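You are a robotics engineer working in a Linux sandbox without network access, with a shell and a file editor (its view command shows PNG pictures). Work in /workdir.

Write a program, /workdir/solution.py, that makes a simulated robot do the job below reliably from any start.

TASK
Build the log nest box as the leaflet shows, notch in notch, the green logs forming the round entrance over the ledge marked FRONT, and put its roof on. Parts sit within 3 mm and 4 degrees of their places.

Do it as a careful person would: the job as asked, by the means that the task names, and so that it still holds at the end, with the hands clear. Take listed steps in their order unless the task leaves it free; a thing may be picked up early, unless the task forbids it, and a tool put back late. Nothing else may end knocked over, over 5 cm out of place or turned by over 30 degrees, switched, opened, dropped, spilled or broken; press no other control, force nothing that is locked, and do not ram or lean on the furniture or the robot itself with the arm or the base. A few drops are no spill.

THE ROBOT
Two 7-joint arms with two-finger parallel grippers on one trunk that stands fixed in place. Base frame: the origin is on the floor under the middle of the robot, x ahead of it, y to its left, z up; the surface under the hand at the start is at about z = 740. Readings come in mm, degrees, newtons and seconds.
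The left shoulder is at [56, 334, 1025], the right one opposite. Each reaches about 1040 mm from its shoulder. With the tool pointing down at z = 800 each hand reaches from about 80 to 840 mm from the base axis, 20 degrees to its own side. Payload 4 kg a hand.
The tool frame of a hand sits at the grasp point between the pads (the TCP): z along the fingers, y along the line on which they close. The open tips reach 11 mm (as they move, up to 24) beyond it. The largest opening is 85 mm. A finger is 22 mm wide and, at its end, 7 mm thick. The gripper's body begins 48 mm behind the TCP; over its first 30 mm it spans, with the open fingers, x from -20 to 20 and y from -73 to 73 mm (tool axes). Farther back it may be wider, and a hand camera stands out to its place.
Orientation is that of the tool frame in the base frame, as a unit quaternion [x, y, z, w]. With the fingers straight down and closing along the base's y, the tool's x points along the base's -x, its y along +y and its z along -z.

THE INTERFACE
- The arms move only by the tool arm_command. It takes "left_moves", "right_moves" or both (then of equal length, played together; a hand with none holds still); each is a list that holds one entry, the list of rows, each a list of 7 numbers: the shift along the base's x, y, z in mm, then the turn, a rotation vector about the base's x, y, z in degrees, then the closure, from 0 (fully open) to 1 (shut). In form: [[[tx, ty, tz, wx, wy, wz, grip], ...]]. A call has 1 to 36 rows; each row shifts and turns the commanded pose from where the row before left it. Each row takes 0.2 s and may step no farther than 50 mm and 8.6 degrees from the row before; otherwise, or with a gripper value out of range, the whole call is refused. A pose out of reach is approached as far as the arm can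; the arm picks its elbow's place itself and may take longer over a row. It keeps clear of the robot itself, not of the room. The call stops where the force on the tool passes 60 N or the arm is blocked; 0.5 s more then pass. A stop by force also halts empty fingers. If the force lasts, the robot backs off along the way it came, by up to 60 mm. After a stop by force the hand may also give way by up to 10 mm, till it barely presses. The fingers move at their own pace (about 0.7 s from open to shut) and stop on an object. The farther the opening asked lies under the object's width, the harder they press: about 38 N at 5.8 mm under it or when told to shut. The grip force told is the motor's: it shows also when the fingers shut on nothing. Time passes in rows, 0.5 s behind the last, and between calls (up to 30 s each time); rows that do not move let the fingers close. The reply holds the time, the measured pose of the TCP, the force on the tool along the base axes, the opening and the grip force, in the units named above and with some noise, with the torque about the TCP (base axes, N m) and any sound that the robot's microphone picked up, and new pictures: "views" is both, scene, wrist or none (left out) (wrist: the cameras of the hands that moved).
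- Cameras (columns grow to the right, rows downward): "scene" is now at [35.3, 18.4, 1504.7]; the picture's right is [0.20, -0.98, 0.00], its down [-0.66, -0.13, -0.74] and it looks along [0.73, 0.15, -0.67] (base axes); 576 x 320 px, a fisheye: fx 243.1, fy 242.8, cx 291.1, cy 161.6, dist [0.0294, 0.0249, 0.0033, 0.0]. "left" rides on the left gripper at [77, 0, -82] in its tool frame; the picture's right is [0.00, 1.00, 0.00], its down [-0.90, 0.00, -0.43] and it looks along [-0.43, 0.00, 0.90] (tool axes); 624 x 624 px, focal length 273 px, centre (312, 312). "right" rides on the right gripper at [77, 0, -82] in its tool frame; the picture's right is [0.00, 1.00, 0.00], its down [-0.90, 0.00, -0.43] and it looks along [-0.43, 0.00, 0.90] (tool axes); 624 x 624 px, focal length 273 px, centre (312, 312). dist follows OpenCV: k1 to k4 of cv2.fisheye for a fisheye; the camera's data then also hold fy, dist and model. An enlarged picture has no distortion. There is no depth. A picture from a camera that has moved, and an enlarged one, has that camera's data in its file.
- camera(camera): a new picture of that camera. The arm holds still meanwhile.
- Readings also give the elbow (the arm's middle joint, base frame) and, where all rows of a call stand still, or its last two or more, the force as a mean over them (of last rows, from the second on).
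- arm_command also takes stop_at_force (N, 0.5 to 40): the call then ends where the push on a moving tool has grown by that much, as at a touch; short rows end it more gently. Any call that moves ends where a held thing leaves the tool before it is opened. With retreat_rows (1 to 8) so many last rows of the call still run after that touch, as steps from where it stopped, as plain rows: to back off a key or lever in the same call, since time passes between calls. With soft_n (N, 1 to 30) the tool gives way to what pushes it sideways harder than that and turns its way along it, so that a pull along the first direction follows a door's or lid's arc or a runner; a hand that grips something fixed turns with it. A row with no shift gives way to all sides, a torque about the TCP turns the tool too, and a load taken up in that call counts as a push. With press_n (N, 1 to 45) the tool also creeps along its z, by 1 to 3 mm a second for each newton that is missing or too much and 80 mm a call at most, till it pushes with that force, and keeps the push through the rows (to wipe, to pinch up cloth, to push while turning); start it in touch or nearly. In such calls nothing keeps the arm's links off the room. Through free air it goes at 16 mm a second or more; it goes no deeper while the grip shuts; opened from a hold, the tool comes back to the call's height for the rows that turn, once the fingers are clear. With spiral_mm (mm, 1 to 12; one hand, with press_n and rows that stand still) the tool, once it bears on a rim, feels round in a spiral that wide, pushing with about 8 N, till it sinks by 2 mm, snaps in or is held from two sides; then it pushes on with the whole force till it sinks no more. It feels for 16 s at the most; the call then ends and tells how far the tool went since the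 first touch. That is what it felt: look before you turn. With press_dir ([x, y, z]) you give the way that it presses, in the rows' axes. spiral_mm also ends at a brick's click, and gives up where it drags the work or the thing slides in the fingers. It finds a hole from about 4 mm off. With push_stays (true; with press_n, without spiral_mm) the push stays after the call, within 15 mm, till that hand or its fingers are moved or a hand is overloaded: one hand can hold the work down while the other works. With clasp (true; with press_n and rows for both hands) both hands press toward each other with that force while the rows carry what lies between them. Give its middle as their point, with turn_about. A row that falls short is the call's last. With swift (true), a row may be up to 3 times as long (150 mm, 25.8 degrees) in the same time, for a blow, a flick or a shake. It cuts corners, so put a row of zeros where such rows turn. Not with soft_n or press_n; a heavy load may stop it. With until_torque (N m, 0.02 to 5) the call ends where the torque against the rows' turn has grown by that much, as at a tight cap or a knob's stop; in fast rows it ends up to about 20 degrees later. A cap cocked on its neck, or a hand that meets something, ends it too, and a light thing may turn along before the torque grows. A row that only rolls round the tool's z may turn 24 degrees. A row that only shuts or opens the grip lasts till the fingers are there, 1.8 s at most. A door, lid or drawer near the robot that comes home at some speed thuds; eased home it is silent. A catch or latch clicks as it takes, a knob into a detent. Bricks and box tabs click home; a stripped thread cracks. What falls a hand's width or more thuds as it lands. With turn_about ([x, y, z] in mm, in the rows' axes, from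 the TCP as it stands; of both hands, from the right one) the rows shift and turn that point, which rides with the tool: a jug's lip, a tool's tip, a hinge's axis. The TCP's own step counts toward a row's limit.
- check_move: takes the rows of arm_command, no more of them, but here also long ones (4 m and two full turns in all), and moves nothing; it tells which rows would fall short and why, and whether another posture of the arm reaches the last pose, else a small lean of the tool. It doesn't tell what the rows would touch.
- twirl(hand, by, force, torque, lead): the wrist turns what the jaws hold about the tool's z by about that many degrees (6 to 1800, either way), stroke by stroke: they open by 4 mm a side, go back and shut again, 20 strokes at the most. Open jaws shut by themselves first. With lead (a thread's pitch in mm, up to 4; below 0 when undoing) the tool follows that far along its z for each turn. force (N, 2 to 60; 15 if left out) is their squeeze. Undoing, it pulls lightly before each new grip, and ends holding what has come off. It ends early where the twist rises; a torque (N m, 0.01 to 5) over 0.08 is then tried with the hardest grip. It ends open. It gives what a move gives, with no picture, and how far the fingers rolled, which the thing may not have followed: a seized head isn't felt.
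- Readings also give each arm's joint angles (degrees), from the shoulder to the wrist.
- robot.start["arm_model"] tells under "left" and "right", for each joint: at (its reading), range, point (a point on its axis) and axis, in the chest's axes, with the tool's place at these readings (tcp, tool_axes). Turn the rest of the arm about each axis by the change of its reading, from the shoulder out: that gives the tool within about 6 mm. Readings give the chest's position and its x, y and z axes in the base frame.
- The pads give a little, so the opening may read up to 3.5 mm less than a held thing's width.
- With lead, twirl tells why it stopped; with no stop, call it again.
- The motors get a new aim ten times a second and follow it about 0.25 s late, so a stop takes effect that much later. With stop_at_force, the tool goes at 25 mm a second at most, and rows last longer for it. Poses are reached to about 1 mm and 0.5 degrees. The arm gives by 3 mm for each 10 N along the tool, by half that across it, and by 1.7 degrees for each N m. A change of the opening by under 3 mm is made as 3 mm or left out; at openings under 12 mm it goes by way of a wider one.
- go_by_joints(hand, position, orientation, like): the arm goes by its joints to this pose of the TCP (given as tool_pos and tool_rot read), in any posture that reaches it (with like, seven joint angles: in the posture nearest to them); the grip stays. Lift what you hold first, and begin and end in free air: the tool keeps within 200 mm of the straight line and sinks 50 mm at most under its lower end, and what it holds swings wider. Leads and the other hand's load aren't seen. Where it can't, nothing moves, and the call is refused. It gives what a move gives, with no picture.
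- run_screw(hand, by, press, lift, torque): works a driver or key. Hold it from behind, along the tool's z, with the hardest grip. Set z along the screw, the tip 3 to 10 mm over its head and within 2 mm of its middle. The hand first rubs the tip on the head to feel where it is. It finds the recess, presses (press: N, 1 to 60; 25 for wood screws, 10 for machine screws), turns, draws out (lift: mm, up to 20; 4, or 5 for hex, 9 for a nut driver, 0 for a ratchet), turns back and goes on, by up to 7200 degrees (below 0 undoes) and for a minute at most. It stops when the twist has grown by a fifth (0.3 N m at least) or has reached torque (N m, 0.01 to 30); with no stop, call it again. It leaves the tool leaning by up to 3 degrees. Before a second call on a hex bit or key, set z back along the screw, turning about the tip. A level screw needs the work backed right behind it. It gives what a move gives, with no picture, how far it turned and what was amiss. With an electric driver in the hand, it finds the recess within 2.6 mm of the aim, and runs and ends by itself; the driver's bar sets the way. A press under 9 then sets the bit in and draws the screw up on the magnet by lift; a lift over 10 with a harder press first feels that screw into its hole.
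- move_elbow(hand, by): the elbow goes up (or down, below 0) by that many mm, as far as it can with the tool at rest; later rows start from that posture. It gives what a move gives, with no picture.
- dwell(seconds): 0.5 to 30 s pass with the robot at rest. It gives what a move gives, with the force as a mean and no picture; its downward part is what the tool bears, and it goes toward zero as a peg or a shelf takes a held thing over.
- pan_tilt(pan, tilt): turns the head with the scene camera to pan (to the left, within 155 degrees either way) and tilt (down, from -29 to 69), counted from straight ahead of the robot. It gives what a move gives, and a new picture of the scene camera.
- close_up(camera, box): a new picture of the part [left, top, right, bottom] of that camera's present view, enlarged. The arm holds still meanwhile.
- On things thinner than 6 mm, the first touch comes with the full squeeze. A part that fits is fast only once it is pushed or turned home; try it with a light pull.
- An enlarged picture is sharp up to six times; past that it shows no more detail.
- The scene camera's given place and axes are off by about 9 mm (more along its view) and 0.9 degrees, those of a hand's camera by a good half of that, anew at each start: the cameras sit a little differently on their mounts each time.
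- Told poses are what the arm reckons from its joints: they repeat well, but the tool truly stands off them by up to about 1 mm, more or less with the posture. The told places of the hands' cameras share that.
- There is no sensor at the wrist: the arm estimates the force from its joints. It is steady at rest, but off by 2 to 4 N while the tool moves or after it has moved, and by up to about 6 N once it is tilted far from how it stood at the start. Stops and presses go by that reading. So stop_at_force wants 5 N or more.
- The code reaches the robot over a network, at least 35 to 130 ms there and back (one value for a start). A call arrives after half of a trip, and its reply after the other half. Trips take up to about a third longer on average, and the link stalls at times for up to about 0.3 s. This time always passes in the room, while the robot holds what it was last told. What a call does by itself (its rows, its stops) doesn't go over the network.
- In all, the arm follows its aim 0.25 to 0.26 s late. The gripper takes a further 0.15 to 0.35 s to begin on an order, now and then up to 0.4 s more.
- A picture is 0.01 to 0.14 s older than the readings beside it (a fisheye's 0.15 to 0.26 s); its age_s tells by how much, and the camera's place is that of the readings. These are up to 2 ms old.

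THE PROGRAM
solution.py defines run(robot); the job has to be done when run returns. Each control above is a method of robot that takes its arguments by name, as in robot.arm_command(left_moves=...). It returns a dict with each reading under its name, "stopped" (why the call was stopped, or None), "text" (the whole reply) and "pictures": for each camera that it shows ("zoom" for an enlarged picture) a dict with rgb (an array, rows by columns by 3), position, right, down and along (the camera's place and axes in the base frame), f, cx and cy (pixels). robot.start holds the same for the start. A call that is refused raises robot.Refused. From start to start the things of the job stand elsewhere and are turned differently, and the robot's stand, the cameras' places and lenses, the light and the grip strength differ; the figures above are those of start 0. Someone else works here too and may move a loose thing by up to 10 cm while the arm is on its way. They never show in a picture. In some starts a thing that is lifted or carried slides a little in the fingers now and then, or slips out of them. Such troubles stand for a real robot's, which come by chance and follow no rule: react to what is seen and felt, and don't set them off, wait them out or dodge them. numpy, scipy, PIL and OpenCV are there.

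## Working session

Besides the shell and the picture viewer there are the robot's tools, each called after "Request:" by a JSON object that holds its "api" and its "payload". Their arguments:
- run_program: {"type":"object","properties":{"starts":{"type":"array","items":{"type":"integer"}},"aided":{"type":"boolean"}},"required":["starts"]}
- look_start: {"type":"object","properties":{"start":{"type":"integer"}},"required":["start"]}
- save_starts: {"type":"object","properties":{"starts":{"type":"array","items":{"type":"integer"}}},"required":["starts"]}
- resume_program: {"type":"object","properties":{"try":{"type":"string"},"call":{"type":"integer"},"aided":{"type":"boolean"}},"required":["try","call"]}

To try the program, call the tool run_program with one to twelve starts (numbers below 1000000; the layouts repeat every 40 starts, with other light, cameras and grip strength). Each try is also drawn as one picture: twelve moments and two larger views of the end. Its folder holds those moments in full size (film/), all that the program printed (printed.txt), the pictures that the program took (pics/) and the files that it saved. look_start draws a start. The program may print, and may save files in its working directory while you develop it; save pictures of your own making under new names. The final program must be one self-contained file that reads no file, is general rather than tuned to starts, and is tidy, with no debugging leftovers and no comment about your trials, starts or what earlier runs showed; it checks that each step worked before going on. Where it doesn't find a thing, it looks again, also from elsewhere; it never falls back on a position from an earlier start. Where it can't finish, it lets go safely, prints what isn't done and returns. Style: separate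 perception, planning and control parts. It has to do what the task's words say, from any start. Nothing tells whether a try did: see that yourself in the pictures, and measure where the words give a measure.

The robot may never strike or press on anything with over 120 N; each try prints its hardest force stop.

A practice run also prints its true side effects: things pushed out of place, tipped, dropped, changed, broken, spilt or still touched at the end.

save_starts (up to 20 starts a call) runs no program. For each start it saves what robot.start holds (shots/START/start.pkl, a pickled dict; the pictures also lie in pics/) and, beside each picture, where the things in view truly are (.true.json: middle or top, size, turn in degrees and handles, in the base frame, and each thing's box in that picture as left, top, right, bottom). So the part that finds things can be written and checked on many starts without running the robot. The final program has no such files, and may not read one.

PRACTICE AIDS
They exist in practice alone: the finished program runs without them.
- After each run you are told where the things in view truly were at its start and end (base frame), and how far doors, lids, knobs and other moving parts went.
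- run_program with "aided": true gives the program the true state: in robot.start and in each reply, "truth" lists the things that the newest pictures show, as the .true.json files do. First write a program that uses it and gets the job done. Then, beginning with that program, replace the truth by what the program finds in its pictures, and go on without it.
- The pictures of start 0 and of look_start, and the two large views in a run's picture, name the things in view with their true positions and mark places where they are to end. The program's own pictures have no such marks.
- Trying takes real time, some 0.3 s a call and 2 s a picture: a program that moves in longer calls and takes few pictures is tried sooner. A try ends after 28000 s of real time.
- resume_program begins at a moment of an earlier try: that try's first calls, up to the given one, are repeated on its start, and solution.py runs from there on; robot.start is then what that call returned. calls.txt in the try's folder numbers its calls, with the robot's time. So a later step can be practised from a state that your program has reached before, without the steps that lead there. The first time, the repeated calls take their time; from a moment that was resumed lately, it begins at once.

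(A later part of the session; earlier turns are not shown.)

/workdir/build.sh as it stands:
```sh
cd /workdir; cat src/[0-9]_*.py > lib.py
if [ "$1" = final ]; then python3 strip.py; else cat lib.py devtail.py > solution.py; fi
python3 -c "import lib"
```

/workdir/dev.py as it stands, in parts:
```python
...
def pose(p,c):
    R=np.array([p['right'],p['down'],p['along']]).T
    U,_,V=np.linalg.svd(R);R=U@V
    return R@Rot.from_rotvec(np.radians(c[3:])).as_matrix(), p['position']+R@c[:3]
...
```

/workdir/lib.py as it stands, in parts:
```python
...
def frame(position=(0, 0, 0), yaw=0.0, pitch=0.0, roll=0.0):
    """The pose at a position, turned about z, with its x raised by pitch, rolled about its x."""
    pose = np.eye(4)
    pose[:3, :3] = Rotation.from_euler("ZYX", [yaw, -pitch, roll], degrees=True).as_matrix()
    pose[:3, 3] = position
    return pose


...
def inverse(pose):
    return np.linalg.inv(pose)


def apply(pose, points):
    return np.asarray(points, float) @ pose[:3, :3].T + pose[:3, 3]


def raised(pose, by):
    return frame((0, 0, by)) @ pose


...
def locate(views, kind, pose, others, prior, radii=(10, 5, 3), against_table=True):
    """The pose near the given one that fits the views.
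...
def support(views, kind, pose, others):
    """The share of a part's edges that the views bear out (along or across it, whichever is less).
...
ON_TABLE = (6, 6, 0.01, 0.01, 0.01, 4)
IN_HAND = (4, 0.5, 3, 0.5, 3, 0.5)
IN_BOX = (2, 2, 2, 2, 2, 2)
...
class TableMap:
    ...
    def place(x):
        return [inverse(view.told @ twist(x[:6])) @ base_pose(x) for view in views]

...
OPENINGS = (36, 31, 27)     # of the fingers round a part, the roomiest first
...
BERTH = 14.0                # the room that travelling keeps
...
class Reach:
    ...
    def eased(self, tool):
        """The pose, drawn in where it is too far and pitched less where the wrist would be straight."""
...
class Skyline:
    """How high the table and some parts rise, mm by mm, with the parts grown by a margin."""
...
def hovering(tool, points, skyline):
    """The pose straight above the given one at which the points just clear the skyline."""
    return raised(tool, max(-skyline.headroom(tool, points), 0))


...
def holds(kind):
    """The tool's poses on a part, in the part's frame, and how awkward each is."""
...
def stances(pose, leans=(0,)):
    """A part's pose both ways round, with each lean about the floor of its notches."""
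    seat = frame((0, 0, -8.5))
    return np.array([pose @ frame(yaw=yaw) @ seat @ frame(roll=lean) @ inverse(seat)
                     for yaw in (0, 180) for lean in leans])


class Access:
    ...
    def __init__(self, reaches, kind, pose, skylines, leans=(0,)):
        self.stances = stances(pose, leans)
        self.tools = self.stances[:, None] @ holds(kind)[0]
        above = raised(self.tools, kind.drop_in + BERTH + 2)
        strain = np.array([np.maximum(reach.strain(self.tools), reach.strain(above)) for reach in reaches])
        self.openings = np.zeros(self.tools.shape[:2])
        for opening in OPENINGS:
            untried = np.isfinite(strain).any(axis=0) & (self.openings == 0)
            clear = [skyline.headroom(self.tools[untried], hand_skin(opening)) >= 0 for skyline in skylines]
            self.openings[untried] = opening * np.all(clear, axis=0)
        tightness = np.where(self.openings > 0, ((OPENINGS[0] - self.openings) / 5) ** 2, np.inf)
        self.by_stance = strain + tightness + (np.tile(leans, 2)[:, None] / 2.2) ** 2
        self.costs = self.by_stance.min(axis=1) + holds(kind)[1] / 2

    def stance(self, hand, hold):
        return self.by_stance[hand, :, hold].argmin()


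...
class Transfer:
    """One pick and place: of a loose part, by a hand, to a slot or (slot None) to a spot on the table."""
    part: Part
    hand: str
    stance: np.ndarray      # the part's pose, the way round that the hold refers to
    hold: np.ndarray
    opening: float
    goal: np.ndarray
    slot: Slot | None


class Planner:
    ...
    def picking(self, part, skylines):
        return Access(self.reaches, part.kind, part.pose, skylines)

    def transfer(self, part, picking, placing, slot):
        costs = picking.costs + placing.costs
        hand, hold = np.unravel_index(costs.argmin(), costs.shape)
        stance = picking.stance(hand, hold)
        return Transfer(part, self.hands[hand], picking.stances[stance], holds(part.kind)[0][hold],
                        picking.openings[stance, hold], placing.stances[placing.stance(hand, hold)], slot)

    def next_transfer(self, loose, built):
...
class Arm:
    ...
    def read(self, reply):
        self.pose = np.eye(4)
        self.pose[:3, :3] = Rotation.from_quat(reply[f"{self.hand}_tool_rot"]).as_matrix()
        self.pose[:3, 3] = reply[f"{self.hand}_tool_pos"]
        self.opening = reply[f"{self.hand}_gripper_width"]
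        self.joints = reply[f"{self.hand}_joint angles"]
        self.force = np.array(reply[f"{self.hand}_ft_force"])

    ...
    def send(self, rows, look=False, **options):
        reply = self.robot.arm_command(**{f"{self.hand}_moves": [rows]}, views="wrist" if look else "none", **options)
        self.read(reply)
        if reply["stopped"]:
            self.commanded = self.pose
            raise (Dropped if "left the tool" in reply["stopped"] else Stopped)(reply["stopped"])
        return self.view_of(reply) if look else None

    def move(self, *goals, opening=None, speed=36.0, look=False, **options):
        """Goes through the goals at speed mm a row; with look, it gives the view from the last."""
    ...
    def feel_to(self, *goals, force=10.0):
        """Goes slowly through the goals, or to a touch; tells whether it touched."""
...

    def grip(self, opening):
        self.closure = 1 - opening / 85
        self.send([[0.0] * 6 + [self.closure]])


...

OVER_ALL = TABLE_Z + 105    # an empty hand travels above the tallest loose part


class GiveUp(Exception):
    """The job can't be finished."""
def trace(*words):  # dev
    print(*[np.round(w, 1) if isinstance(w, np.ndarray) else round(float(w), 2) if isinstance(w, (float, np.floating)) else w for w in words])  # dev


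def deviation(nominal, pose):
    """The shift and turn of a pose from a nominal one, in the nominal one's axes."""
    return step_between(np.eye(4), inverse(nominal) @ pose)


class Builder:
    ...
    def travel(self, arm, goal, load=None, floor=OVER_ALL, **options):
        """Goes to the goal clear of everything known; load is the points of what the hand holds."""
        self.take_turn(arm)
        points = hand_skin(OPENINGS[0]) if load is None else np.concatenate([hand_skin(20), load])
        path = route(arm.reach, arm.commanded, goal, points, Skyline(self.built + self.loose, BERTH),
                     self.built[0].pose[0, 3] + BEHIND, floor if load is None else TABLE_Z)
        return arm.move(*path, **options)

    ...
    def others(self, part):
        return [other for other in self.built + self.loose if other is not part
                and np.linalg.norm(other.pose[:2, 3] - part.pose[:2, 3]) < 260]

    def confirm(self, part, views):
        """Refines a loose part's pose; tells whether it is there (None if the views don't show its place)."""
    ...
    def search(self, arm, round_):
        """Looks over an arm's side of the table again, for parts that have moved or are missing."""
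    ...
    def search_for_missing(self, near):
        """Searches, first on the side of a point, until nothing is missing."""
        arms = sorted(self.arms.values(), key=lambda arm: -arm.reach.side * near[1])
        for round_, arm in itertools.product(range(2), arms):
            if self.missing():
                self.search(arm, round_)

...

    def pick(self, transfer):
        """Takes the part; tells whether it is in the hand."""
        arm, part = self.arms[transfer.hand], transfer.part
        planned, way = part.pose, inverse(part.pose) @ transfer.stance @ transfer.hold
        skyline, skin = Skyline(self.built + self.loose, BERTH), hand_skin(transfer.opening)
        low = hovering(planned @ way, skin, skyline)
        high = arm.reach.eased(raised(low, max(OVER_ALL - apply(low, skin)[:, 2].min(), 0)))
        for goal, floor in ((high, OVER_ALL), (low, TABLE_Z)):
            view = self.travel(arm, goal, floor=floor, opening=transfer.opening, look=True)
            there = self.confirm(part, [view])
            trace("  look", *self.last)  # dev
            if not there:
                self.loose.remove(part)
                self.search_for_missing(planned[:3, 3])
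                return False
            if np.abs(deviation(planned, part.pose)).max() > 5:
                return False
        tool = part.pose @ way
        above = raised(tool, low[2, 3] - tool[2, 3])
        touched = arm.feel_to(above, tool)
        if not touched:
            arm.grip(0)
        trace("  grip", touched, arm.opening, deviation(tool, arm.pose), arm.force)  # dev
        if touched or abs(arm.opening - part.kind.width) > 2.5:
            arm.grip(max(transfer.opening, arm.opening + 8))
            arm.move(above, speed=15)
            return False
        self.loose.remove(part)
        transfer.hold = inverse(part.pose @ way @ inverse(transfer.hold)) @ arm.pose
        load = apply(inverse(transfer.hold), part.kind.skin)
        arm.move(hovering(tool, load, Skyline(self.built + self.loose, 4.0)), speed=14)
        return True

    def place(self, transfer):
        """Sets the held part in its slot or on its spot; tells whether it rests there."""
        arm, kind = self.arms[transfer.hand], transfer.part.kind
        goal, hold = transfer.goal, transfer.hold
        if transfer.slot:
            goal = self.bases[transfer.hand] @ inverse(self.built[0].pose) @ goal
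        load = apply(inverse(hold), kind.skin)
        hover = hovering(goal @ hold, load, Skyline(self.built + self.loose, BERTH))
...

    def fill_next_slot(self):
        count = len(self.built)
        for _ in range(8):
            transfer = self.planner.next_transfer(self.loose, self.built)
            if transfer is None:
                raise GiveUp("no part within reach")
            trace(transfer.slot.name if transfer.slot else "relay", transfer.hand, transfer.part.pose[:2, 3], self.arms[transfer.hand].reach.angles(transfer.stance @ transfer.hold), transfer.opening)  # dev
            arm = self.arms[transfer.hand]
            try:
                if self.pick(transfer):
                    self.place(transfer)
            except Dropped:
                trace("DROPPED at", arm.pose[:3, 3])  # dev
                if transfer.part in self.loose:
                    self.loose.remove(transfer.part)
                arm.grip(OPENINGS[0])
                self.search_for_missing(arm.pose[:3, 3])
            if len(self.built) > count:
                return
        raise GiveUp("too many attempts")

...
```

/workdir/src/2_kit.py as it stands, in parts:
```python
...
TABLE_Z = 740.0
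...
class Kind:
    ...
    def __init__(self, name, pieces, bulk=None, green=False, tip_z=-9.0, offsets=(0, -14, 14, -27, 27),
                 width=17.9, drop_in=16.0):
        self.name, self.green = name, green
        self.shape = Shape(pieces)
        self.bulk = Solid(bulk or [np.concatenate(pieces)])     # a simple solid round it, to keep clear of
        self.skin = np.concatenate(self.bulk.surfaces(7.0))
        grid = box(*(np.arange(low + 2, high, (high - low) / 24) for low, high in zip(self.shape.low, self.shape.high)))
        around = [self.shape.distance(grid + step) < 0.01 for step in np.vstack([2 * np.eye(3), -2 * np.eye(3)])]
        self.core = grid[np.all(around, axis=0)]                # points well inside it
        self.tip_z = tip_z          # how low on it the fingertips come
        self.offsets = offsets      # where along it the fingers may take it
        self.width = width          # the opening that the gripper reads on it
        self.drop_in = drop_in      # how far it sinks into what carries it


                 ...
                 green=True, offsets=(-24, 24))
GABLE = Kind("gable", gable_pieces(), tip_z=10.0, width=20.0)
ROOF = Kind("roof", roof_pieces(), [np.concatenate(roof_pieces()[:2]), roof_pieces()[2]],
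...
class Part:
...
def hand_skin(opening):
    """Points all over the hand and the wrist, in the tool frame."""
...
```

View /workdir/pics/a.png

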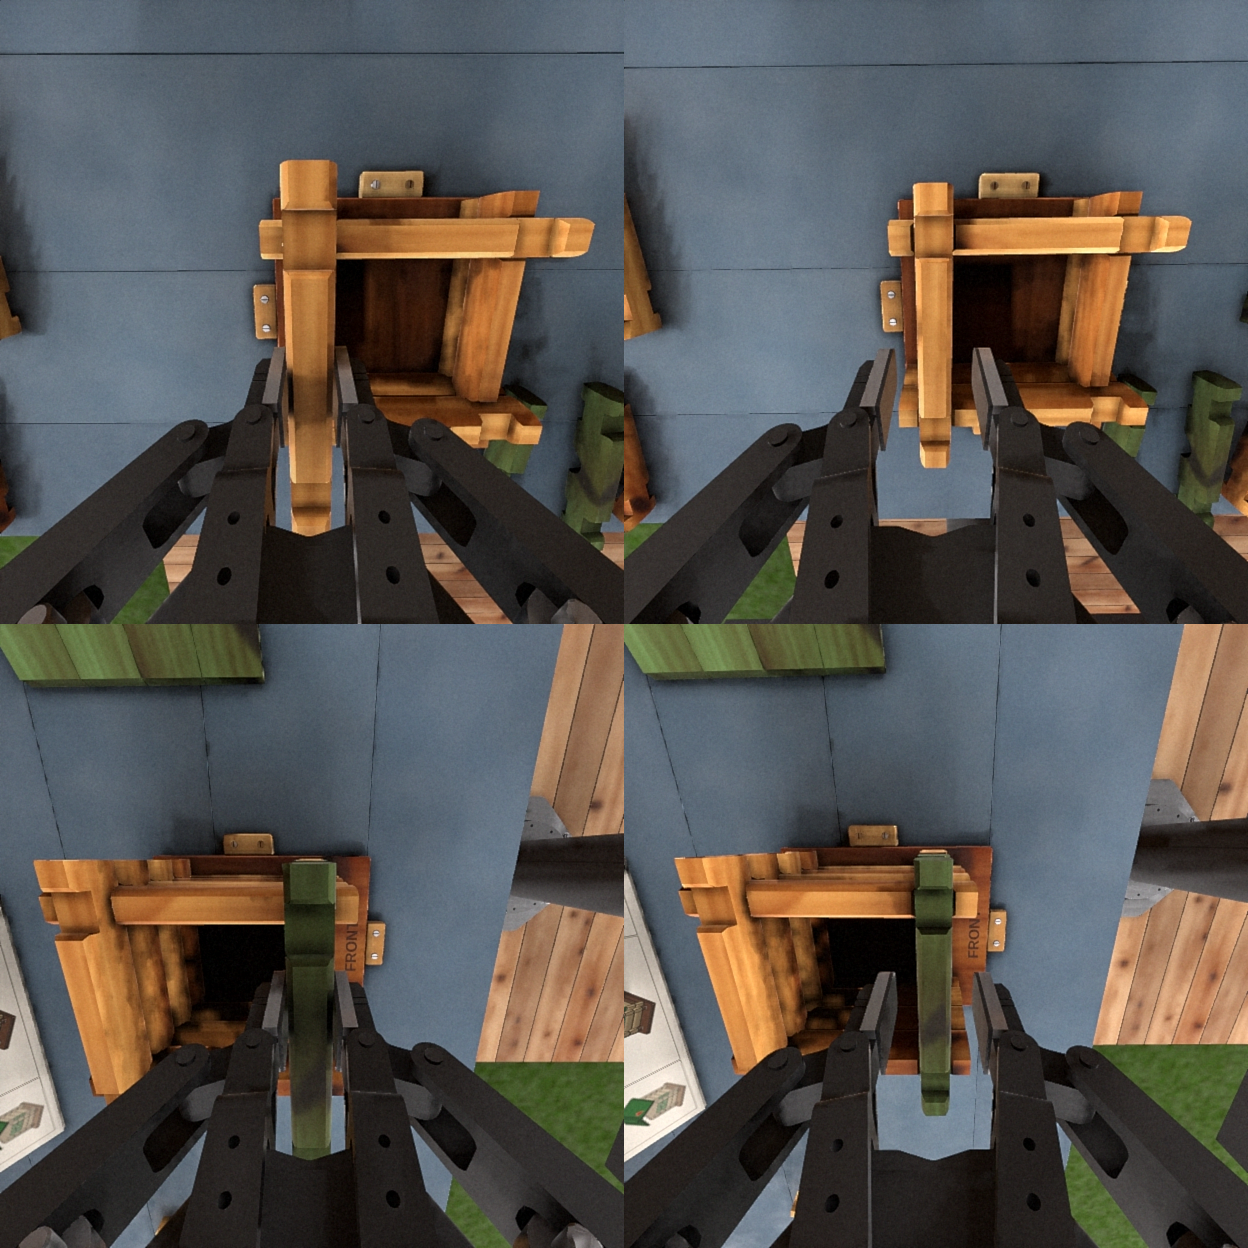

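```bash
cd /workdir && cp -r src src_ctx2 && cat > strip.py <<'E'
import re
t=open('lib.py').read()
t=''.join(l for l in t.splitlines(True) if not l.rstrip().endswith('# dev'))
t=re.sub(r'\n{4,}','\n\n\n',t).rstrip()+'\n'
open('solution.py','w').write(t)
print('lines',t.count('\n'),'long',[i+1 for i,l in enumerate(t.splitlines()) if len(l)>120])
E
python3 - <<'E'
import re
def sub(f,a,b):
    t=open(f).read(); assert t.count(a)==1,(f,a,t.count(a)); open(f,'w').write(t.replace(a,b))
sub('src/2_kit.py','width=17.9','width=20.0')
sub('src/2_kit.py','tip_z=10.0, width=20.0)','tip_z=10.0)')
sub('src/4_planning.py','''    stance: np.ndarray      # the part's pose, the way round that the hold refers to
    hold: np.ndarray
    opening: float
    goal: np.ndarray
''','''    hold: np.ndarray        # the tool's pose in the part's frame
    opening: float
    goal: np.ndarray        # the part's pose at the end
''')
sub('src/4_planning.py','''        return Transfer(part, self.hands[hand], picking.stances[stance], holds(part.kind)[0][hold],
                        picking.openings[stance, hold], placing.stances[placing.stance(hand, hold)], slot)
''','''        on_part = inverse(part.pose) @ picking.tools[stance, hold]
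        return Transfer(part, self.hands[hand], on_part, picking.openings[stance, hold],
                        placing.tools[placing.stance(hand, hold), hold] @ inverse(on_part), slot)
''')
sub('src/4_planning.py','''        self.stances = stances(pose, leans)
        self.tools = self.stances[:, None] @ holds(kind)[0]
''','''        self.tools = stances(pose, leans)[:, None] @ holds(kind)[0]
''')
sub('src/5_control.py','''    def grip(self, opening):
        self.closure = 1 - opening / 85
        self.send([[0.0] * 6 + [self.closure]])
''','''    def bear_down(self, spiral=None):
        """Presses down lightly; with spiral, it feels that far around for a way in."""
        options = {"spiral_mm": spiral} if spiral else {}
        self.send([[0.0] * 6 + [self.closure]] * 8, press_n=11.0, press_dir=[0, 0, -1], **options)
        self.commanded = self.pose

    def grip(self, opening, look=False):
        self.closure = 1 - opening / 85
        return self.send([[0.0] * 6 + [self.closure]], look)
''')
t=open('src/6_job.py').read()
a=t.index('    def pick(self, transfer):'); b=t.index('    def fill_next_slot')
t=t[:a]+'''    def pick(self, transfer):
        """Takes the part; tells whether it is in the hand."""
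        arm, part = self.arms[transfer.hand], transfer.part
        planned = part.pose
        skyline, skin = Skyline(self.built + self.loose, BERTH), hand_skin(transfer.opening)
        low = hovering(planned @ transfer.hold, skin, skyline)
        high = arm.reach.eased(raised(low, max(OVER_ALL - apply(low, skin)[:, 2].min(), 0)))
        for goal, floor in ((high, OVER_ALL), (low, TABLE_Z)):
            view = self.travel(arm, goal, floor=floor, opening=transfer.opening, look=True)
            there = self.confirm(part, [view])
            trace("  look", *self.last)  # dev
            if not there:
                self.loose.remove(part)
                self.search_for_missing(planned[:3, 3])
                return False
            if np.abs(deviation(planned, part.pose)).max() > 5:
                return False
        tool = part.pose @ transfer.hold
        above = raised(tool, low[2, 3] - tool[2, 3])
        touched = arm.feel_to(above, tool)
        if not touched:
            view = arm.grip(0, look=True)
            seen = locate([view], part.kind, part.pose, self.others(part), ON_TABLE)  # dev
            trace("  gripped", deviation(part.pose, seen), support([view], part.kind, seen, self.others(part)))  # dev
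        trace("  grip", touched, arm.opening, deviation(tool, arm.pose), arm.force)  # dev
        if touched or abs(arm.opening - part.kind.width) > 2.5:
            arm.grip(max(transfer.opening, arm.opening + 8))
            arm.move(above, speed=15)
            self.search(arm, 0)
            return False
        self.loose.remove(part)
        transfer.hold = inverse(part.pose) @ arm.pose
        arm.move(raised(arm.commanded, CARRY_Z - TABLE_Z), speed=14)
        return True

    def lower(self, arm, kind, goal, hold):
        """Brings the held part over a pose and lets it down by feel; gives how high above the pose it stays."""
        load = apply(inverse(hold), kind.skin)
        hover = hovering(goal @ hold, load, Skyline(self.built + self.loose, BERTH))
        view = self.travel(arm, hover, load, CARRY_Z, look=True)
        expected = arm.pose @ inverse(hold)
        seen = locate([view], kind, expected, [], IN_HAND, (14, 8, 4, 3), False)
        trace("  hover", deviation(hover, arm.pose), "in hand", deviation(expected, seen), support([view], kind, seen, []), np.round(arm.joints))  # dev
        slid = deviation(expected, seen)[0]
        tool = goal @ frame((-slid if abs(slid) > 2.5 else 0, 0, 0)) @ hold
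        touched = arm.feel_to(raised(tool, hover[2, 3] - tool[2, 3]), raised(tool, -1.5))
        trace("  set", touched, deviation(goal, arm.pose @ inverse(hold)), arm.force)  # dev
        if touched:
            arm.bear_down()
            trace("  borne", deviation(goal, arm.pose @ inverse(hold)), arm.force)  # dev
        if arm.pose[2, 3] - tool[2, 3] > SEATED:
            arm.bear_down(spiral=4.0)
            trace("  spiral", deviation(goal, arm.pose @ inverse(hold)), arm.force)  # dev
        return arm.pose[2, 3] - tool[2, 3]

    def let_go(self, arm, opening):
        arm.grip(opening)
        return arm.move(arm.reach.eased(raised(arm.commanded, 45)), speed=20, look=True)

    def set_down(self, transfer, goal, opening):
        """Leaves the held part on the table."""
        arm, kind = self.arms[transfer.hand], transfer.part.kind
        self.lower(arm, kind, goal, transfer.hold)
        self.let_go(arm, opening)
        self.loose.append(Part(kind, goal))

    def set_in(self, transfer):
        """Sets the held part in its slot; if it doesn't go in, it is put back."""
        arm, kind = self.arms[transfer.hand], transfer.part.kind
        goal = self.bases[transfer.hand] @ inverse(self.built[0].pose) @ transfer.goal
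        if self.lower(arm, kind, goal, transfer.hold) > SEATED:
            trace("PUT BACK")  # dev
            arm.move(raised(arm.commanded, kind.drop_in + BERTH), speed=10)
            return self.set_down(transfer, transfer.part.pose, transfer.opening)
        view = self.let_go(arm, OPENINGS[0])
        nominal = self.bases[transfer.hand] @ transfer.slot.pose
        seen = locate([view], kind, nominal, [], IN_BOX, (8, 4, 3), False)
        trace("  check", deviation(nominal, seen), support([view], kind, seen, []))  # dev
        self.built.append(self.planner.finished[len(self.built)])

'''+t[b:]
t=t.replace('''                if self.pick(transfer):
                    self.place(transfer)
''','''                if not self.pick(transfer):
                    continue
                if transfer.slot:
                    self.set_in(transfer)
                else:
                    self.set_down(transfer, transfer.goal, OPENINGS[0])
''').replace('transfer.stance @ transfer.hold','transfer.part.pose @ transfer.hold')
t=t.replace("BEHIND, floor if load is None else TABLE_Z)","BEHIND, floor)")
t=t.replace('''tallest loose part
''','''tallest loose part
CARRY_Z = TABLE_Z + 46      # a part is carried above the loose logs at least
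SEATED = 4.0                # a part that bears higher than this over its place is not in
''')
open('src/6_job.py','w').write(t)
E
sh build.sh
```

```text
(no output)
```

Request:
{"api": "run_program", "payload": {"starts": [0,41,42,43,45,46,47,48,49,50,51,52]}}

```text
start 0: the program ran to its end; ended at 397 s after 158 calls; force stops 0; side effects: none; picture: runs/010_start0/film.png
truly, at the start (base frame, mm): wall log middle [528.0, 248.0, 756.0], turned 4.0 degrees; wall log middle [531.0, 306.0, 756.0], turned -1.0 degrees; wall log middle [518.0, 360.0, 756.0], turned -10.0 degrees; wall log middle [516.0, 424.0, 756.0], turned 0.0 degrees; wall log middle [541.0, 468.0, 756.0], turned -3.0 degrees; wall log middle [515.0, 550.0, 756.0], turned 1.0 degrees; wall log middle [719.0, 229.0, 756.0], turned 11.0 degrees; wall log middle [716.0, 310.0, 756.0], turned 3.0 degrees; entrance log middle [556.0, -48.0, 756.0], turned -12.0 degrees; wall log middle [747.0, 368.0, 756.0], turned -2.0 degrees; wall log middle [711.0, 414.0, 756.0], turned 3.0 degrees; wall log middle [729.0, 465.0, 756.0], turned -2.0 degrees; entrance log middle [544.0, -110.0, 756.0], turned 0.0 degrees; wall log middle [777.0, 514.0, 756.0], turned 7.0 degrees; wall log middle [570.0, -156.0, 756.0], turned -7.0 degrees; wall log middle [573.0, -206.0, 756.0], turned -2.0 degrees
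truly, at the end (base frame, mm): wall log middle [608.0, 100.0, 772.0], turned 90.0 degrees; wall log middle [607.0, 100.0, 805.0], turned -90.0 degrees; wall log middle [665.0, 158.0, 854.0], turned 0.0 degrees; wall log middle [723.0, 100.0, 870.0], turned -90.0 degrees; wall log middle [724.0, 100.0, 772.0], turned -90.0 degrees; wall log middle [665.0, 158.0, 789.0], turned 0.0 degrees; entrance log middle [607.0, 100.0, 838.0], turned 90.0 degrees; wall log middle [724.0, 100.0, 805.0], turned -90.0 degrees; wall log middle [665.0, 158.0, 821.0], turned 0.0 degrees; wall log middle [723.0, 100.0, 838.0], turned -90.0 degrees; entrance log middle [544.0, -103.0, 756.0], turned 3.0 degrees; wall log middle [665.0, 42.0, 854.0], turned 0.0 degrees; wall log middle [572.0, -129.0, 750.0], turned 3.0 degrees; wall log middle [573.0, -206.0, 756.0], turned -2.0 degrees; gable middle [665.0, -421.0, 776.0], turned 131.0 degrees; gable middle [541.0, -261.0, 776.0], turned 2.0 degrees
Not finished: no part within reach

start 41: the program ran to its end; ended at 560 s after 210 calls; force stops 0; side effects: nest gable b is still touched; picture: runs/010_start41/film.png
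truly, at the start (base frame, mm): wall log middle [529.0, 204.0, 756.0], turned 8.0 degrees; wall log middle [547.0, 260.0, 756.0], turned -1.0 degrees; wall log middle [531.0, 300.0, 756.0], turned -1.0 degrees; wall log middle [531.0, 349.0, 756.0], turned -171.0 degrees; wall log middle [543.0, 418.0, 756.0], turned 3.0 degrees; wall log middle [533.0, 490.0, 756.0], turned 14.0 degrees; wall log middle [717.0, 192.0, 756.0], turned -8.0 degrees; wall log middle [765.0, 268.0, 756.0], turned -1.0 degrees; entrance log middle [554.0, -70.0, 756.0], turned 7.0 degrees; wall log middle [725.0, 310.0, 756.0], turned 2.0 degrees; wall log middle [815.0, 373.0, 756.0], turned -1.0 degrees; wall log middle [729.0, 424.0, 756.0], turned -2.0 degrees; entrance log middle [535.0, -172.0, 756.0], turned -3.0 degrees; wall log middle [723.0, 504.0, 756.0], turned -22.0 degrees; wall log middle [527.0, -223.0, 756.0], turned -1.0 degrees; wall log middle [535.0, -261.0, 756.0], turned 0.0 degrees
truly, at the end (base frame, mm): wall log middle [607.0, 51.0, 772.0], turned 90.0 degrees; wall log middle [666.0, -9.0, 854.0], turned 1.0 degrees; wall log middle [724.0, 49.0, 870.0], turned 90.0 degrees; wall log middle [665.0, 109.0, 789.0], turned 180.0 degrees; wall log middle [607.0, 50.0, 805.0], turned -90.0 degrees; wall log middle [666.0, 108.0, 821.0], turned 0.0 degrees; wall log middle [723.0, 50.0, 772.0], turned -90.0 degrees; wall log middle [665.0, -7.0, 789.0], turned 0.0 degrees; entrance log middle [608.0, 49.0, 837.0], turned 90.0 degrees; wall log middle [666.0, -8.0, 821.0], turned 0.0 degrees; wall log middle [723.0, 51.0, 805.0], turned -90.0 degrees; wall log middle [665.0, 107.0, 854.0], turned 1.0 degrees; entrance log middle [608.0, 48.0, 870.0], turned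 90.0 degrees; wall log middle [724.0, 50.0, 837.0], turned -90.0 degrees; wall log middle [666.0, 107.0, 887.0], turned 1.0 degrees; wall log middle [667.0, -9.0, 887.0], turned 1.0 degrees
Not finished: stopped in row 8 (right hand): it sank and bears again, or is held from two sides; the commanded pose is now the measured one

start 42: the program ran to its end; ended at 558 s after 230 calls; force stops 0; side effects: none; picture: runs/010_start42/film.png
truly, at the start (base frame, mm): wall log middle [563.0, 194.0, 756.0], turned 0.0 degrees; wall log middle [586.0, 257.0, 756.0], turned -2.0 degrees; wall log middle [593.0, 313.0, 756.0], turned -1.0 degrees; wall log middle [591.0, 373.0, 756.0], turned 0.0 degrees; wall log middle [573.0, 422.0, 756.0], turned -5.0 degrees; wall log middle [593.0, 517.0, 756.0], turned 5.0 degrees; wall log middle [857.0, 192.0, 756.0], turned 0.0 degrees; wall log middle [797.0, 249.0, 756.0], turned 1.0 degrees; entrance log middle [561.0, -68.0, 756.0], turned -5.0 degrees; wall log middle [780.0, 299.0, 756.0], turned -8.0 degrees; wall log middle [780.0, 361.0, 756.0], turned -1.0 degrees; wall log middle [826.0, 411.0, 756.0], turned -7.0 degrees; entrance log middle [564.0, -156.0, 756.0], turned 6.0 degrees; wall log middle [792.0, 490.0, 756.0], turned -10.0 degrees; wall log middle [580.0, -217.0, 756.0], turned -4.0 degrees; wall log middle [579.0, -277.0, 756.0], turned 4.0 degrees
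truly, at the end (base frame, mm): wall log middle [658.0, 51.0, 772.0], turned -90.0 degrees; wall log middle [716.0, 109.0, 789.0], turned 0.0 degrees; wall log middle [658.0, 50.0, 805.0], turned -90.0 degrees; wall log middle [716.0, 109.0, 854.0], turned 0.0 degrees; wall log middle [715.0, 108.0, 821.0], turned 0.0 degrees; wall log middle [715.0, 108.0, 886.0], turned 0.0 degrees; wall log middle [716.0, -7.0, 789.0], turned 0.0 degrees; entrance log middle [657.0, 50.0, 837.0], turned 90.0 degrees; wall log middle [716.0, -8.0, 821.0], turned 0.0 degrees; wall log middle [716.0, -8.0, 854.0], turned 0.0 degrees; entrance log middle [658.0, 50.0, 870.0], turned -90.0 degrees; wall log middle [715.0, -8.0, 886.0], turned 0.0 degrees; gable middle [773.0, 51.0, 922.0], turned -90.0 degrees; gable middle [657.0, 50.0, 922.0], turned 90.0 degrees; nest box roof middle [716.0, 50.0, 940.0], turned -89.0 degrees

start 43: the program ran to its end; ended at 494 s after 160 calls; force stops 0; side effects: none; picture: runs/010_start43/film.png
truly, at the start (base frame, mm): wall log middle [589.0, 153.0, 756.0], turned 1.0 degrees; wall log middle [584.0, 202.0, 756.0], turned -2.0 degrees; wall log middle [579.0, 270.0, 756.0], turned 1.0 degrees; wall log middle [585.0, 311.0, 756.0], turned 0.0 degrees; wall log middle [582.0, 366.0, 756.0], turned 1.0 degrees; wall log middle [560.0, 425.0, 756.0], turned -7.0 degrees; wall log middle [770.0, 143.0, 756.0], turned -15.0 degrees; wall log middle [780.0, 207.0, 756.0], turned -1.0 degrees; entrance log middle [641.0, -151.0, 756.0], turned -2.0 degrees; wall log middle [786.0, 257.0, 756.0], turned -3.0 degrees; wall log middle [782.0, 309.0, 756.0], turned 1.0 degrees; wall log middle [772.0, 363.0, 756.0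], turned 3.0 degrees; entrance log middle [590.0, -211.0, 756.0], turned -12.0 degrees; wall log middle [819.0, 438.0, 756.0], turned -9.0 degrees; wall log middle [575.0, -266.0, 756.0], turned 0.0 degrees; wall log middle [586.0, -318.0, 756.0], turned 11.0 degrees
truly, at the end (base frame, mm): wall log middle [592.0, 160.0, 756.0], turned 1.0 degrees; wall log middle [773.0, -1.0, 772.0], turned 89.0 degrees; wall log middle [579.0, 270.0, 756.0], turned 1.0 degrees; wall log middle [585.0, 311.0, 756.0], turned 0.0 degrees; wall log middle [582.0, 366.0, 756.0], turned 1.0 degrees; wall log middle [560.0, 425.0, 756.0], turned -7.0 degrees; wall log middle [657.0, 2.0, 772.0], turned -91.0 degrees; wall log middle [780.0, 207.0, 756.0], turned -1.0 degrees; entrance log middle [641.0, -151.0, 756.0], turned -2.0 degrees; wall log middle [786.0, 257.0, 756.0], turned -3.0 degrees; wall log middle [782.0, 309.0, 756.0], turned 1.0 degrees; wall log middle [772.0, 363.0, 756.0], turned 3.0 degrees; entrance log middle [590.0, -211.0, 756.0], turned -12.0 degrees; wall log middle [819.0, 438.0, 756.0], turned -9.0 degrees; wall log middle [575.0, -266.0, 756.0], turned 0.0 degrees; wall log middle [586.0, -318.0, 756.0], turned 11.0 degrees
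Not finished: too many attempts

start 45: the program ran to its end; ended at 353 s after 123 calls; force stops 0; side effects: nest log4b is still touched; picture: runs/010_start45/film.png
truly, at the start (base frame, mm): wall log middle [593.0, 118.0, 756.0], turned 0.0 degrees; wall log middle [585.0, 172.0, 756.0], turned 0.0 degrees; wall log middle [585.0, 209.0, 756.0], turned -1.0 degrees; wall log middle [560.0, 259.0, 756.0], turned 6.0 degrees; wall log middle [586.0, 308.0, 756.0], turned -3.0 degrees; wall log middle [595.0, 357.0, 756.0], turned 0.0 degrees; wall log middle [695.0, 69.0, 756.0], turned 5.0 degrees; wall log middle [787.0, 150.0, 756.0], turned 2.0 degrees; entrance log middle [602.0, -185.0, 756.0], turned -14.0 degrees; wall log middle [794.0, 206.0, 756.0], turned -2.0 degrees; wall log middle [841.0, 267.0, 756.0], turned -2.0 degrees; wall log middle [788.0, 322.0, 756.0], turned 3.0 degrees; entrance log middle [585.0, -257.0, 756.0], turned -1.0 degrees; wall log middle [815.0, 382.0, 756.0], turned -9.0 degrees; wall log middle [564.0, -301.0, 756.0], turned -5.0 degrees; wall log middle [576.0, -374.0, 756.0], turned 1.0 degrees
truly, at the end (base frame, mm): wall log middle [713.0, -109.0, 789.0], turned 0.0 degrees; wall log middle [585.0, 172.0, 756.0], turned 0.0 degrees; wall log middle [585.0, 209.0, 756.0], turned -1.0 degrees; wall log middle [772.0, -52.0, 805.0], turned 90.0 degrees; wall log middle [656.0, -51.0, 772.0], turned -90.0 degrees; wall log middle [656.0, -52.0, 805.0], turned -90.0 degrees; wall log middle [772.0, -51.0, 772.0], turned 90.0 degrees; wall log middle [771.0, -52.0, 838.0], turned 90.0 degrees; entrance log middle [602.0, -185.0, 756.0], turned -14.0 degrees; wall log middle [714.0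, 7.0, 789.0], turned 0.0 degrees; wall log middle [714.0, 6.0, 822.0], turned 0.0 degrees; wall log middle [788.0, 322.0, 756.0], turned 3.0 degrees; entrance log middle [585.0, -257.0, 756.0], turned -1.0 degrees; wall log middle [815.0, 382.0, 756.0], turned -9.0 degrees; wall log middle [713.0, -110.0, 822.0], turned 0.0 degrees; wall log middle [576.0, -374.0, 756.0], turned 1.0 degrees
Not finished: stopped in row 8 (right hand): it sank and bears again, or is held from two sides; the commanded pose is now the measured one

start 46: the program ran to its end; ended at 556 s after 214 calls; force stops 0; side effects: none; picture: runs/010_start46/film.png
truly, at the start (base frame, mm): wall log middle [540.0, 131.0, 756.0], turned 4.0 degrees; wall log middle [516.0, 212.0, 756.0], turned 4.0 degrees; wall log middle [535.0, 259.0, 756.0], turned -1.0 degrees; wall log middle [522.0, 303.0, 756.0], turned 5.0 degrees; wall log middle [512.0, 367.0, 756.0], turned -5.0 degrees; wall log middle [547.0, 466.0, 756.0], turned -1.0 degrees; wall log middle [750.0, 120.0, 756.0], turned 2.0 degrees; wall log middle [704.0, 194.0, 756.0], turned 4.0 degrees; entrance log middle [554.0, -116.0, 756.0], turned -1.0 degrees; wall log middle [733.0, 257.0, 756.0], turned 9.0 degrees; wall log middle [713.0, 318.0, 756.0], turned -1.0 degrees; wall log middle [746.0, 370.0, 756.0], turned 1.0 degrees; entrance log middle [524.0, -204.0, 756.0], turned 1.0 degrees; wall log middle [831.0, 435.0, 756.0], turned 10.0 degrees; wall log middle [514.0, -258.0, 756.0], turned -2.0 degrees; wall log middle [535.0, -311.0, 756.0], turned 0.0 degrees
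truly, at the end (base frame, mm): wall log middle [607.0, 0.0, 772.0], turned -90.0 degrees; wall log middle [665.0, -58.0, 789.0], turned 0.0 degrees; wall log middle [665.0, 58.0, 854.0], turned 0.0 degrees; wall log middle [665.0, 58.0, 886.0], turned 0.0 degrees; wall log middle [665.0, 58.0, 789.0], turned 0.0 degrees; entrance log middle [607.0, 0.0, 837.0], turned 90.0 degrees; wall log middle [607.0, 0.0, 805.0], turned -90.0 degrees; wall log middle [665.0, 58.0, 821.0], turned 0.0 degrees; wall log middle [665.0, -58.0, 821.0], turned 0.0 degrees; entrance log middle [607.0, 0.0, 870.0], turned -90.0 degrees; wall log middle [665.0, -58.0, 854.0], turned 0.0 degrees; wall log middle [665.0, -58.0, 886.0], turned 0.0 degrees; gable middle [723.0, -1.0, 922.0], turned -90.0 degrees; gable middle [608.0, 0.0, 922.0], turned 90.0 degrees; nest box roof middle [665.0, -1.0, 940.0], turned -90.0 degrees

start 47: the program ran to its end; ended at 559 s after 229 calls; force stops 0; side effects: none; picture: runs/010_start47/film.png
truly, at the start (base frame, mm): wall log middle [574.0, 54.0, 756.0], turned -5.0 degrees; wall log middle [576.0, 122.0, 756.0], turned 0.0 degrees; wall log middle [581.0, 171.0, 756.0], turned -2.0 degrees; wall log middle [599.0, 225.0, 756.0], turned 0.0 degrees; wall log middle [585.0, 263.0, 756.0], turned -1.0 degrees; wall log middle [662.0, 366.0, 756.0], turned 5.0 degrees; wall log middle [790.0, 35.0, 756.0], turned 3.0 degrees; wall log middle [770.0, 100.0, 756.0], turned 5.0 degrees; entrance log middle [695.0, -225.0, 756.0], turned 5.0 degrees; wall log middle [779.0, 173.0, 756.0], turned 1.0 degrees; wall log middle [791.0, 222.0, 756.0], turned -1.0 degrees; wall log middle [780.0, 263.0, 756.0], turned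 1.0 degrees; entrance log middle [595.0, -281.0, 756.0], turned -6.0 degrees; wall log middle [729.0, 318.0, 756.0], turned 4.0 degrees; wall log middle [596.0, -360.0, 756.0], turned 10.0 degrees; wall log middle [585.0, -411.0, 756.0], turned 0.0 degrees
truly, at the end (base frame, mm): wall log middle [715.0, -158.0, 789.0], turned 0.0 degrees; wall log middle [715.0, -158.0, 821.0], turned -1.0 degrees; wall log middle [773.0, -101.0, 805.0], turned 90.0 degrees; wall log middle [773.0, -100.0, 837.0], turned 90.0 degrees; wall log middle [773.0, -100.0, 870.0], turned 90.0 degrees; wall log middle [716.0, -42.0, 789.0], turned 0.0 degrees; wall log middle [773.0, -100.0, 772.0], turned 90.0 degrees; wall log middle [657.0, -100.0, 772.0], turned -90.0 degrees; entrance log middle [657.0, -99.0, 837.0], turned 90.0 degrees; wall log middle [657.0, -100.0, 805.0], turned -90.0 degrees; wall log middle [714.0, -41.0, 854.0], turned 0.0 degrees; wall log middle [715.0, -41.0, 886.0], turned 0.0 degrees; entrance log middle [657.0, -99.0, 870.0], turned 90.0 degrees; wall log middle [715.0, -42.0, 821.0], turned 0.0 degrees; wall log middle [714.0, -157.0, 854.0], turned 0.0 degrees; wall log middle [715.0, -157.0, 886.0], turned 0.0 degrees

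start 48: the program ran to its end; ended at 467 s after 178 calls; force stops 0; side effects: none; picture: runs/010_start48/film.png
truly, at the start (base frame, mm): wall log middle [542.0, 125.0, 756.0], turned 5.0 degrees; wall log middle [539.0, 194.0, 756.0], turned -16.0 degrees; wall log middle [524.0, 267.0, 756.0], turned 0.0 degrees; wall log middle [517.0, 320.0, 756.0], turned -4.0 degrees; wall log middle [518.0, 378.0, 756.0], turned -1.0 degrees; wall log middle [545.0, 443.0, 756.0], turned 16.0 degrees; wall log middle [724.0, 124.0, 756.0], turned 5.0 degrees; wall log middle [721.0, 195.0, 756.0], turned -11.0 degrees; entrance log middle [520.0, -139.0, 756.0], turned 6.0 degrees; wall log middle [714.0, 268.0, 756.0], turned 1.0 degrees; wall log middle [724.0, 314.0, 756.0], turned -4.0 degrees; wall log middle [713.0, 358.0, 756.0], turned -2.0 degrees; entrance log middle [525.0, -213.0, 756.0], turned 10.0 degrees; wall log middle [748.0, 420.0, 756.0], turned -3.0 degrees; wall log middle [508.0, -270.0, 756.0], turned -1.0 degrees; wall log middle [535.0, -311.0, 756.0], turned 0.0 degrees
truly, at the end (base frame, mm): wall log middle [608.0, -1.0, 772.0], turned -90.0 degrees; wall log middle [593.0, 144.0, 750.0], turned 11.0 degrees; wall log middle [524.0, 267.0, 756.0], turned 0.0 degrees; wall log middle [517.0, 320.0, 756.0], turned -4.0 degrees; wall log middle [518.0, 378.0, 756.0], turned -1.0 degrees; wall log middle [545.0, 443.0, 756.0], turned 16.0 degrees; wall log middle [724.0, -1.0, 772.0], turned 90.0 degrees; wall log middle [666.0, 57.0, 789.0], turned 0.0 degrees; entrance log middle [520.0, -139.0, 756.0], turned 6.0 degrees; wall log middle [666.0, -59.0, 789.0], turned 0.0 degrees; wall log middle [724.0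, 314.0, 756.0], turned -4.0 degrees; wall log middle [713.0, 358.0, 756.0], turned -2.0 degrees; entrance log middle [525.0, -213.0, 756.0], turned 10.0 degrees; wall log middle [748.0, 420.0, 756.0], turned -3.0 degrees; wall log middle [508.0, -270.0, 756.0], turned -1.0 degrees; wall log middle [535.0, -311.0, 756.0], turned 0.0 degrees
Not finished: too many attempts

start 49: the program ran to its end; ended at 498 s after 201 calls; force stops 0; side effects: none; picture: runs/010_start49/film.png
truly, at the start (base frame, mm): wall log middle [546.0, 160.0, 756.0], turned 4.0 degrees; wall log middle [535.0, 207.0, 756.0], turned 0.0 degrees; wall log middle [551.0, 256.0, 756.0], turned 7.0 degrees; wall log middle [535.0, 311.0, 756.0], turned 0.0 degrees; wall log middle [537.0, 369.0, 756.0], turned -1.0 degrees; wall log middle [545.0, 462.0, 756.0], turned -4.0 degrees; wall log middle [762.0, 140.0, 756.0], turned 1.0 degrees; wall log middle [783.0, 190.0, 756.0], turned -3.0 degrees; entrance log middle [511.0, -163.0, 756.0], turned 3.0 degrees; wall log middle [813.0, 264.0, 756.0], turned -180.0 degrees; wall log middle [735.0, 306.0, 756.0], turned -2.0 degrees; wall log middle [747.0, 353.0, 756.0], turned -2.0 degrees; entrance log middle [535.0, -207.0, 756.0], turned -1.0 degrees; wall log middle [727.0, 433.0, 756.0], turned -15.0 degrees; wall log middle [528.0, -266.0, 756.0], turned 6.0 degrees; wall log middle [510.0, -316.0, 756.0], turned 1.0 degrees
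truly, at the end (base frame, mm): wall log middle [724.0, -1.0, 772.0], turned 90.0 degrees; wall log middle [724.0, 0.0, 805.0], turned 90.0 degrees; wall log middle [724.0, 0.0, 837.0], turned 90.0 degrees; wall log middle [608.0, 0.0, 805.0], turned -90.0 degrees; wall log middle [666.0, 58.0, 821.0], turned 0.0 degrees; wall log middle [666.0, 58.0, 854.0], turned 0.0 degrees; wall log middle [608.0, 0.0, 772.0], turned -90.0 degrees; wall log middle [666.0, 58.0, 789.0], turned 0.0 degrees; entrance log middle [608.0, 0.0, 837.0], turned -90.0 degrees; wall log middle [666.0, -59.0, 886.0], turned 180.0 degrees; wall log middle [666.0, 57.0, 886.0], turned 0.0 degrees; entrance log middle [608.0, 0.0, 870.0], turned -90.0 degrees; wall log middle [724.0, -1.0, 870.0], turned -90.0 degrees; gable middle [608.0, -1.0, 922.0], turned 90.0 degrees; nest box roof middle [666.0, -2.0, 940.0], turned -90.0 degrees

start 50: the program ran to its end; ended at 167 s after 55 calls; force stops 0; side effects: nest log1a is still touched; picture: runs/010_start50/film.png
truly, at the start (base frame, mm): wall log middle [546.0, 95.0, 756.0], turned -9.0 degrees; wall log middle [519.0, 159.0, 756.0], turned -6.0 degrees; wall log middle [519.0, 211.0, 756.0], turned 5.0 degrees; wall log middle [521.0, 273.0, 756.0], turned -1.0 degrees; wall log middle [540.0, 318.0, 756.0], turned -4.0 degrees; wall log middle [559.0, 410.0, 756.0], turned -6.0 degrees; wall log middle [762.0, 96.0, 756.0], turned 3.0 degrees; wall log middle [757.0, 168.0, 756.0], turned -2.0 degrees; entrance log middle [518.0, -173.0, 756.0], turned 8.0 degrees; wall log middle [714.0, 222.0, 756.0], turned -1.0 degrees; wall log middle [707.0, 268.0, 756.0], turned -2.0 degrees; wall log middle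 [730.0, 313.0, 756.0], turned 1.0 degrees; entrance log middle [528.0, -256.0, 756.0], turned -2.0 degrees; wall log middle [779.0, 390.0, 756.0], turned -4.0 degrees; wall log middle [533.0, -306.0, 756.0], turned 4.0 degrees; wall log middle [587.0, -365.0, 756.0], turned -5.0 degrees
truly, at the end (base frame, mm): wall log middle [724.0, -50.0, 772.0], turned 90.0 degrees; wall log middle [519.0, 159.0, 756.0], turned -6.0 degrees; wall log middle [519.0, 211.0, 756.0], turned 5.0 degrees; wall log middle [521.0, 273.0, 756.0], turned -1.0 degrees; wall log middle [540.0, 318.0, 756.0], turned -4.0 degrees; wall log middle [559.0, 410.0, 756.0], turned -6.0 degrees; wall log middle [762.0, 96.0, 756.0], turned 3.0 degrees; wall log middle [757.0, 168.0, 756.0], turned -2.0 degrees; entrance log middle [518.0, -173.0, 756.0], turned 8.0 degrees; wall log middle [714.0, 222.0, 756.0], turned -1.0 degrees; wall log middle [707.0, 268.0, 756.0], turned -2.0 degrees; wall log middle [730.0, 313.0, 756.0], turned 1.0 degrees; entrance log middle [528.0, -256.0, 756.0], turned -2.0 degrees; wall log middle [779.0, 390.0, 756.0], turned -4.0 degrees; wall log middle [533.0, -306.0, 756.0], turned 4.0 degrees; wall log middle [587.0, -365.0, 756.0], turned -5.0 degrees
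Not finished: stopped in row 8 (right hand): it sank and bears again, or is held from two sides; the commanded pose is now the measured one

start 51: the program ran to its end; ended at 417 s after 153 calls; force stops 0; side effects: nest log6b is still touched; picture: runs/010_start51/film.png
truly, at the start (base frame, mm): wall log middle [530.0, 237.0, 756.0], turned 13.0 degrees; wall log middle [547.0, 298.0, 756.0], turned 1.0 degrees; wall log middle [531.0, 343.0, 756.0], turned 1.0 degrees; wall log middle [531.0, 405.0, 756.0], turned 6.0 degrees; wall log middle [544.0, 459.0, 756.0], turned -1.0 degrees; wall log middle [537.0, 557.0, 756.0], turned 31.0 degrees; wall log middle [758.0, 240.0, 756.0], turned 4.0 degrees; wall log middle [791.0, 319.0, 756.0], turned 3.0 degrees; entrance log middle [511.0, -36.0, 756.0], turned -10.0 degrees; wall log middle [723.0, 365.0, 756.0], turned -2.0 degrees; wall log middle [824.0, 417.0, 756.0], turned -4.0 degrees; wall log middle [746.0, 469.0, 756.0], turned 5.0 degrees; entrance log middle [536.0, -121.0, 756.0], turned 1.0 degrees; wall log middle [736.0, 534.0, 756.0], turned 9.0 degrees; wall log middle [548.0, -167.0, 756.0], turned 4.0 degrees; wall log middle [526.0, -236.0, 756.0], turned 11.0 degrees
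truly, at the end (base frame, mm): wall log middle [607.0, 100.0, 772.0], turned 91.0 degrees; wall log middle [663.0, 159.0, 789.0], turned 1.0 degrees; wall log middle [665.0, 44.0, 821.0], turned 1.0 degrees; wall log middle [663.0, 160.0, 854.0], turned 1.0 degrees; wall log middle [723.0, 101.0, 772.0], turned -89.0 degrees; wall log middle [722.0, 102.0, 805.0], turned -89.0 degrees; entrance log middle [607.0, 102.0, 838.0], turned 91.0 degrees; wall log middle [663.0, 160.0, 821.0], turned 1.0 degrees; wall log middle [723.0, 104.0, 838.0], turned -89.0 degrees; wall log middle [666.0, 45.0, 854.0], turned 1.0 degrees; entrance log middle [536.0, -121.0, 756.0], turned 1.0 degrees; wall log middle [606.0, 101.0, 805.0], turned 91.0 degrees; wall log middle [526.0, -236.0, 756.0], turned 11.0 degrees; gable middle [563.0, -426.0, 776.0], turned -38.0 degrees; gable middle [519.0, -305.0, 776.0], turned -169.0 degrees; nest box roof middle [750.0, -230.0, 784.0], turned -93.0 degrees
Not finished: stopped in row 8 (left hand): it sank and bears again, or is held from two sides; the commanded pose is now the measured one

start 52: the program ran to its end; ended at 564 s after 218 calls; force stops 0; side effects: none; picture: runs/010_start52/film.png
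truly, at the start (base frame, mm): wall log middle [570.0, 116.0, 756.0], turned -1.0 degrees; wall log middle [514.0, 181.0, 756.0], turned 0.0 degrees; wall log middle [520.0, 235.0, 756.0], turned -7.0 degrees; wall log middle [518.0, 287.0, 756.0], turned -1.0 degrees; wall log middle [521.0, 342.0, 756.0], turned -1.0 degrees; wall log middle [583.0, 476.0, 756.0], turned 6.0 degrees; wall log middle [755.0, 121.0, 756.0], turned 1.0 degrees; wall log middle [730.0, 192.0, 756.0], turned -2.0 degrees; entrance log middle [570.0, -140.0, 756.0], turned 6.0 degrees; wall log middle [735.0, 259.0, 756.0], turned -1.0 degrees; wall log middle [740.0, 309.0, 756.0], turned 5.0 degrees; wall log middle [757.0, 374.0, 756.0], turned 2.0 degrees; entrance log middle [578.0, -200.0, 756.0], turned -2.0 degrees; wall log middle [766.0, 415.0, 756.0], turned 2.0 degrees; wall log middle [570.0, -264.0, 756.0], turned 8.0 degrees; wall log middle [537.0, -312.0, 756.0], turned 0.0 degrees
truly, at the end (base frame, mm): wall log middle [723.0, -1.0, 805.0], turned 90.0 degrees; wall log middle [723.0, -1.0, 837.0], turned 90.0 degrees; wall log middle [723.0, 0.0, 870.0], turned 90.0 degrees; wall log middle [665.0, 58.0, 854.0], turned 0.0 degrees; wall log middle [607.0, 0.0, 772.0], turned -90.0 degrees; wall log middle [666.0, 58.0, 789.0], turned 0.0 degrees; entrance log middle [607.0, 0.0, 837.0], turned 90.0 degrees; wall log middle [607.0, 0.0, 805.0], turned -90.0 degrees; wall log middle [666.0, 57.0, 821.0], turned 0.0 degrees; wall log middle [664.0, 58.0, 886.0], turned 0.0 degrees; entrance log middle [607.0, 0.0, 870.0], turned 90.0 degrees; wall log middle [664.0, -58.0, 886.0], turned 0.0 degrees; gable middle [606.0, 1.0, 922.0], turned -90.0 degrees;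 nest box roof middle [665.0, 1.0, 940.0], turned -90.0 degrees
```

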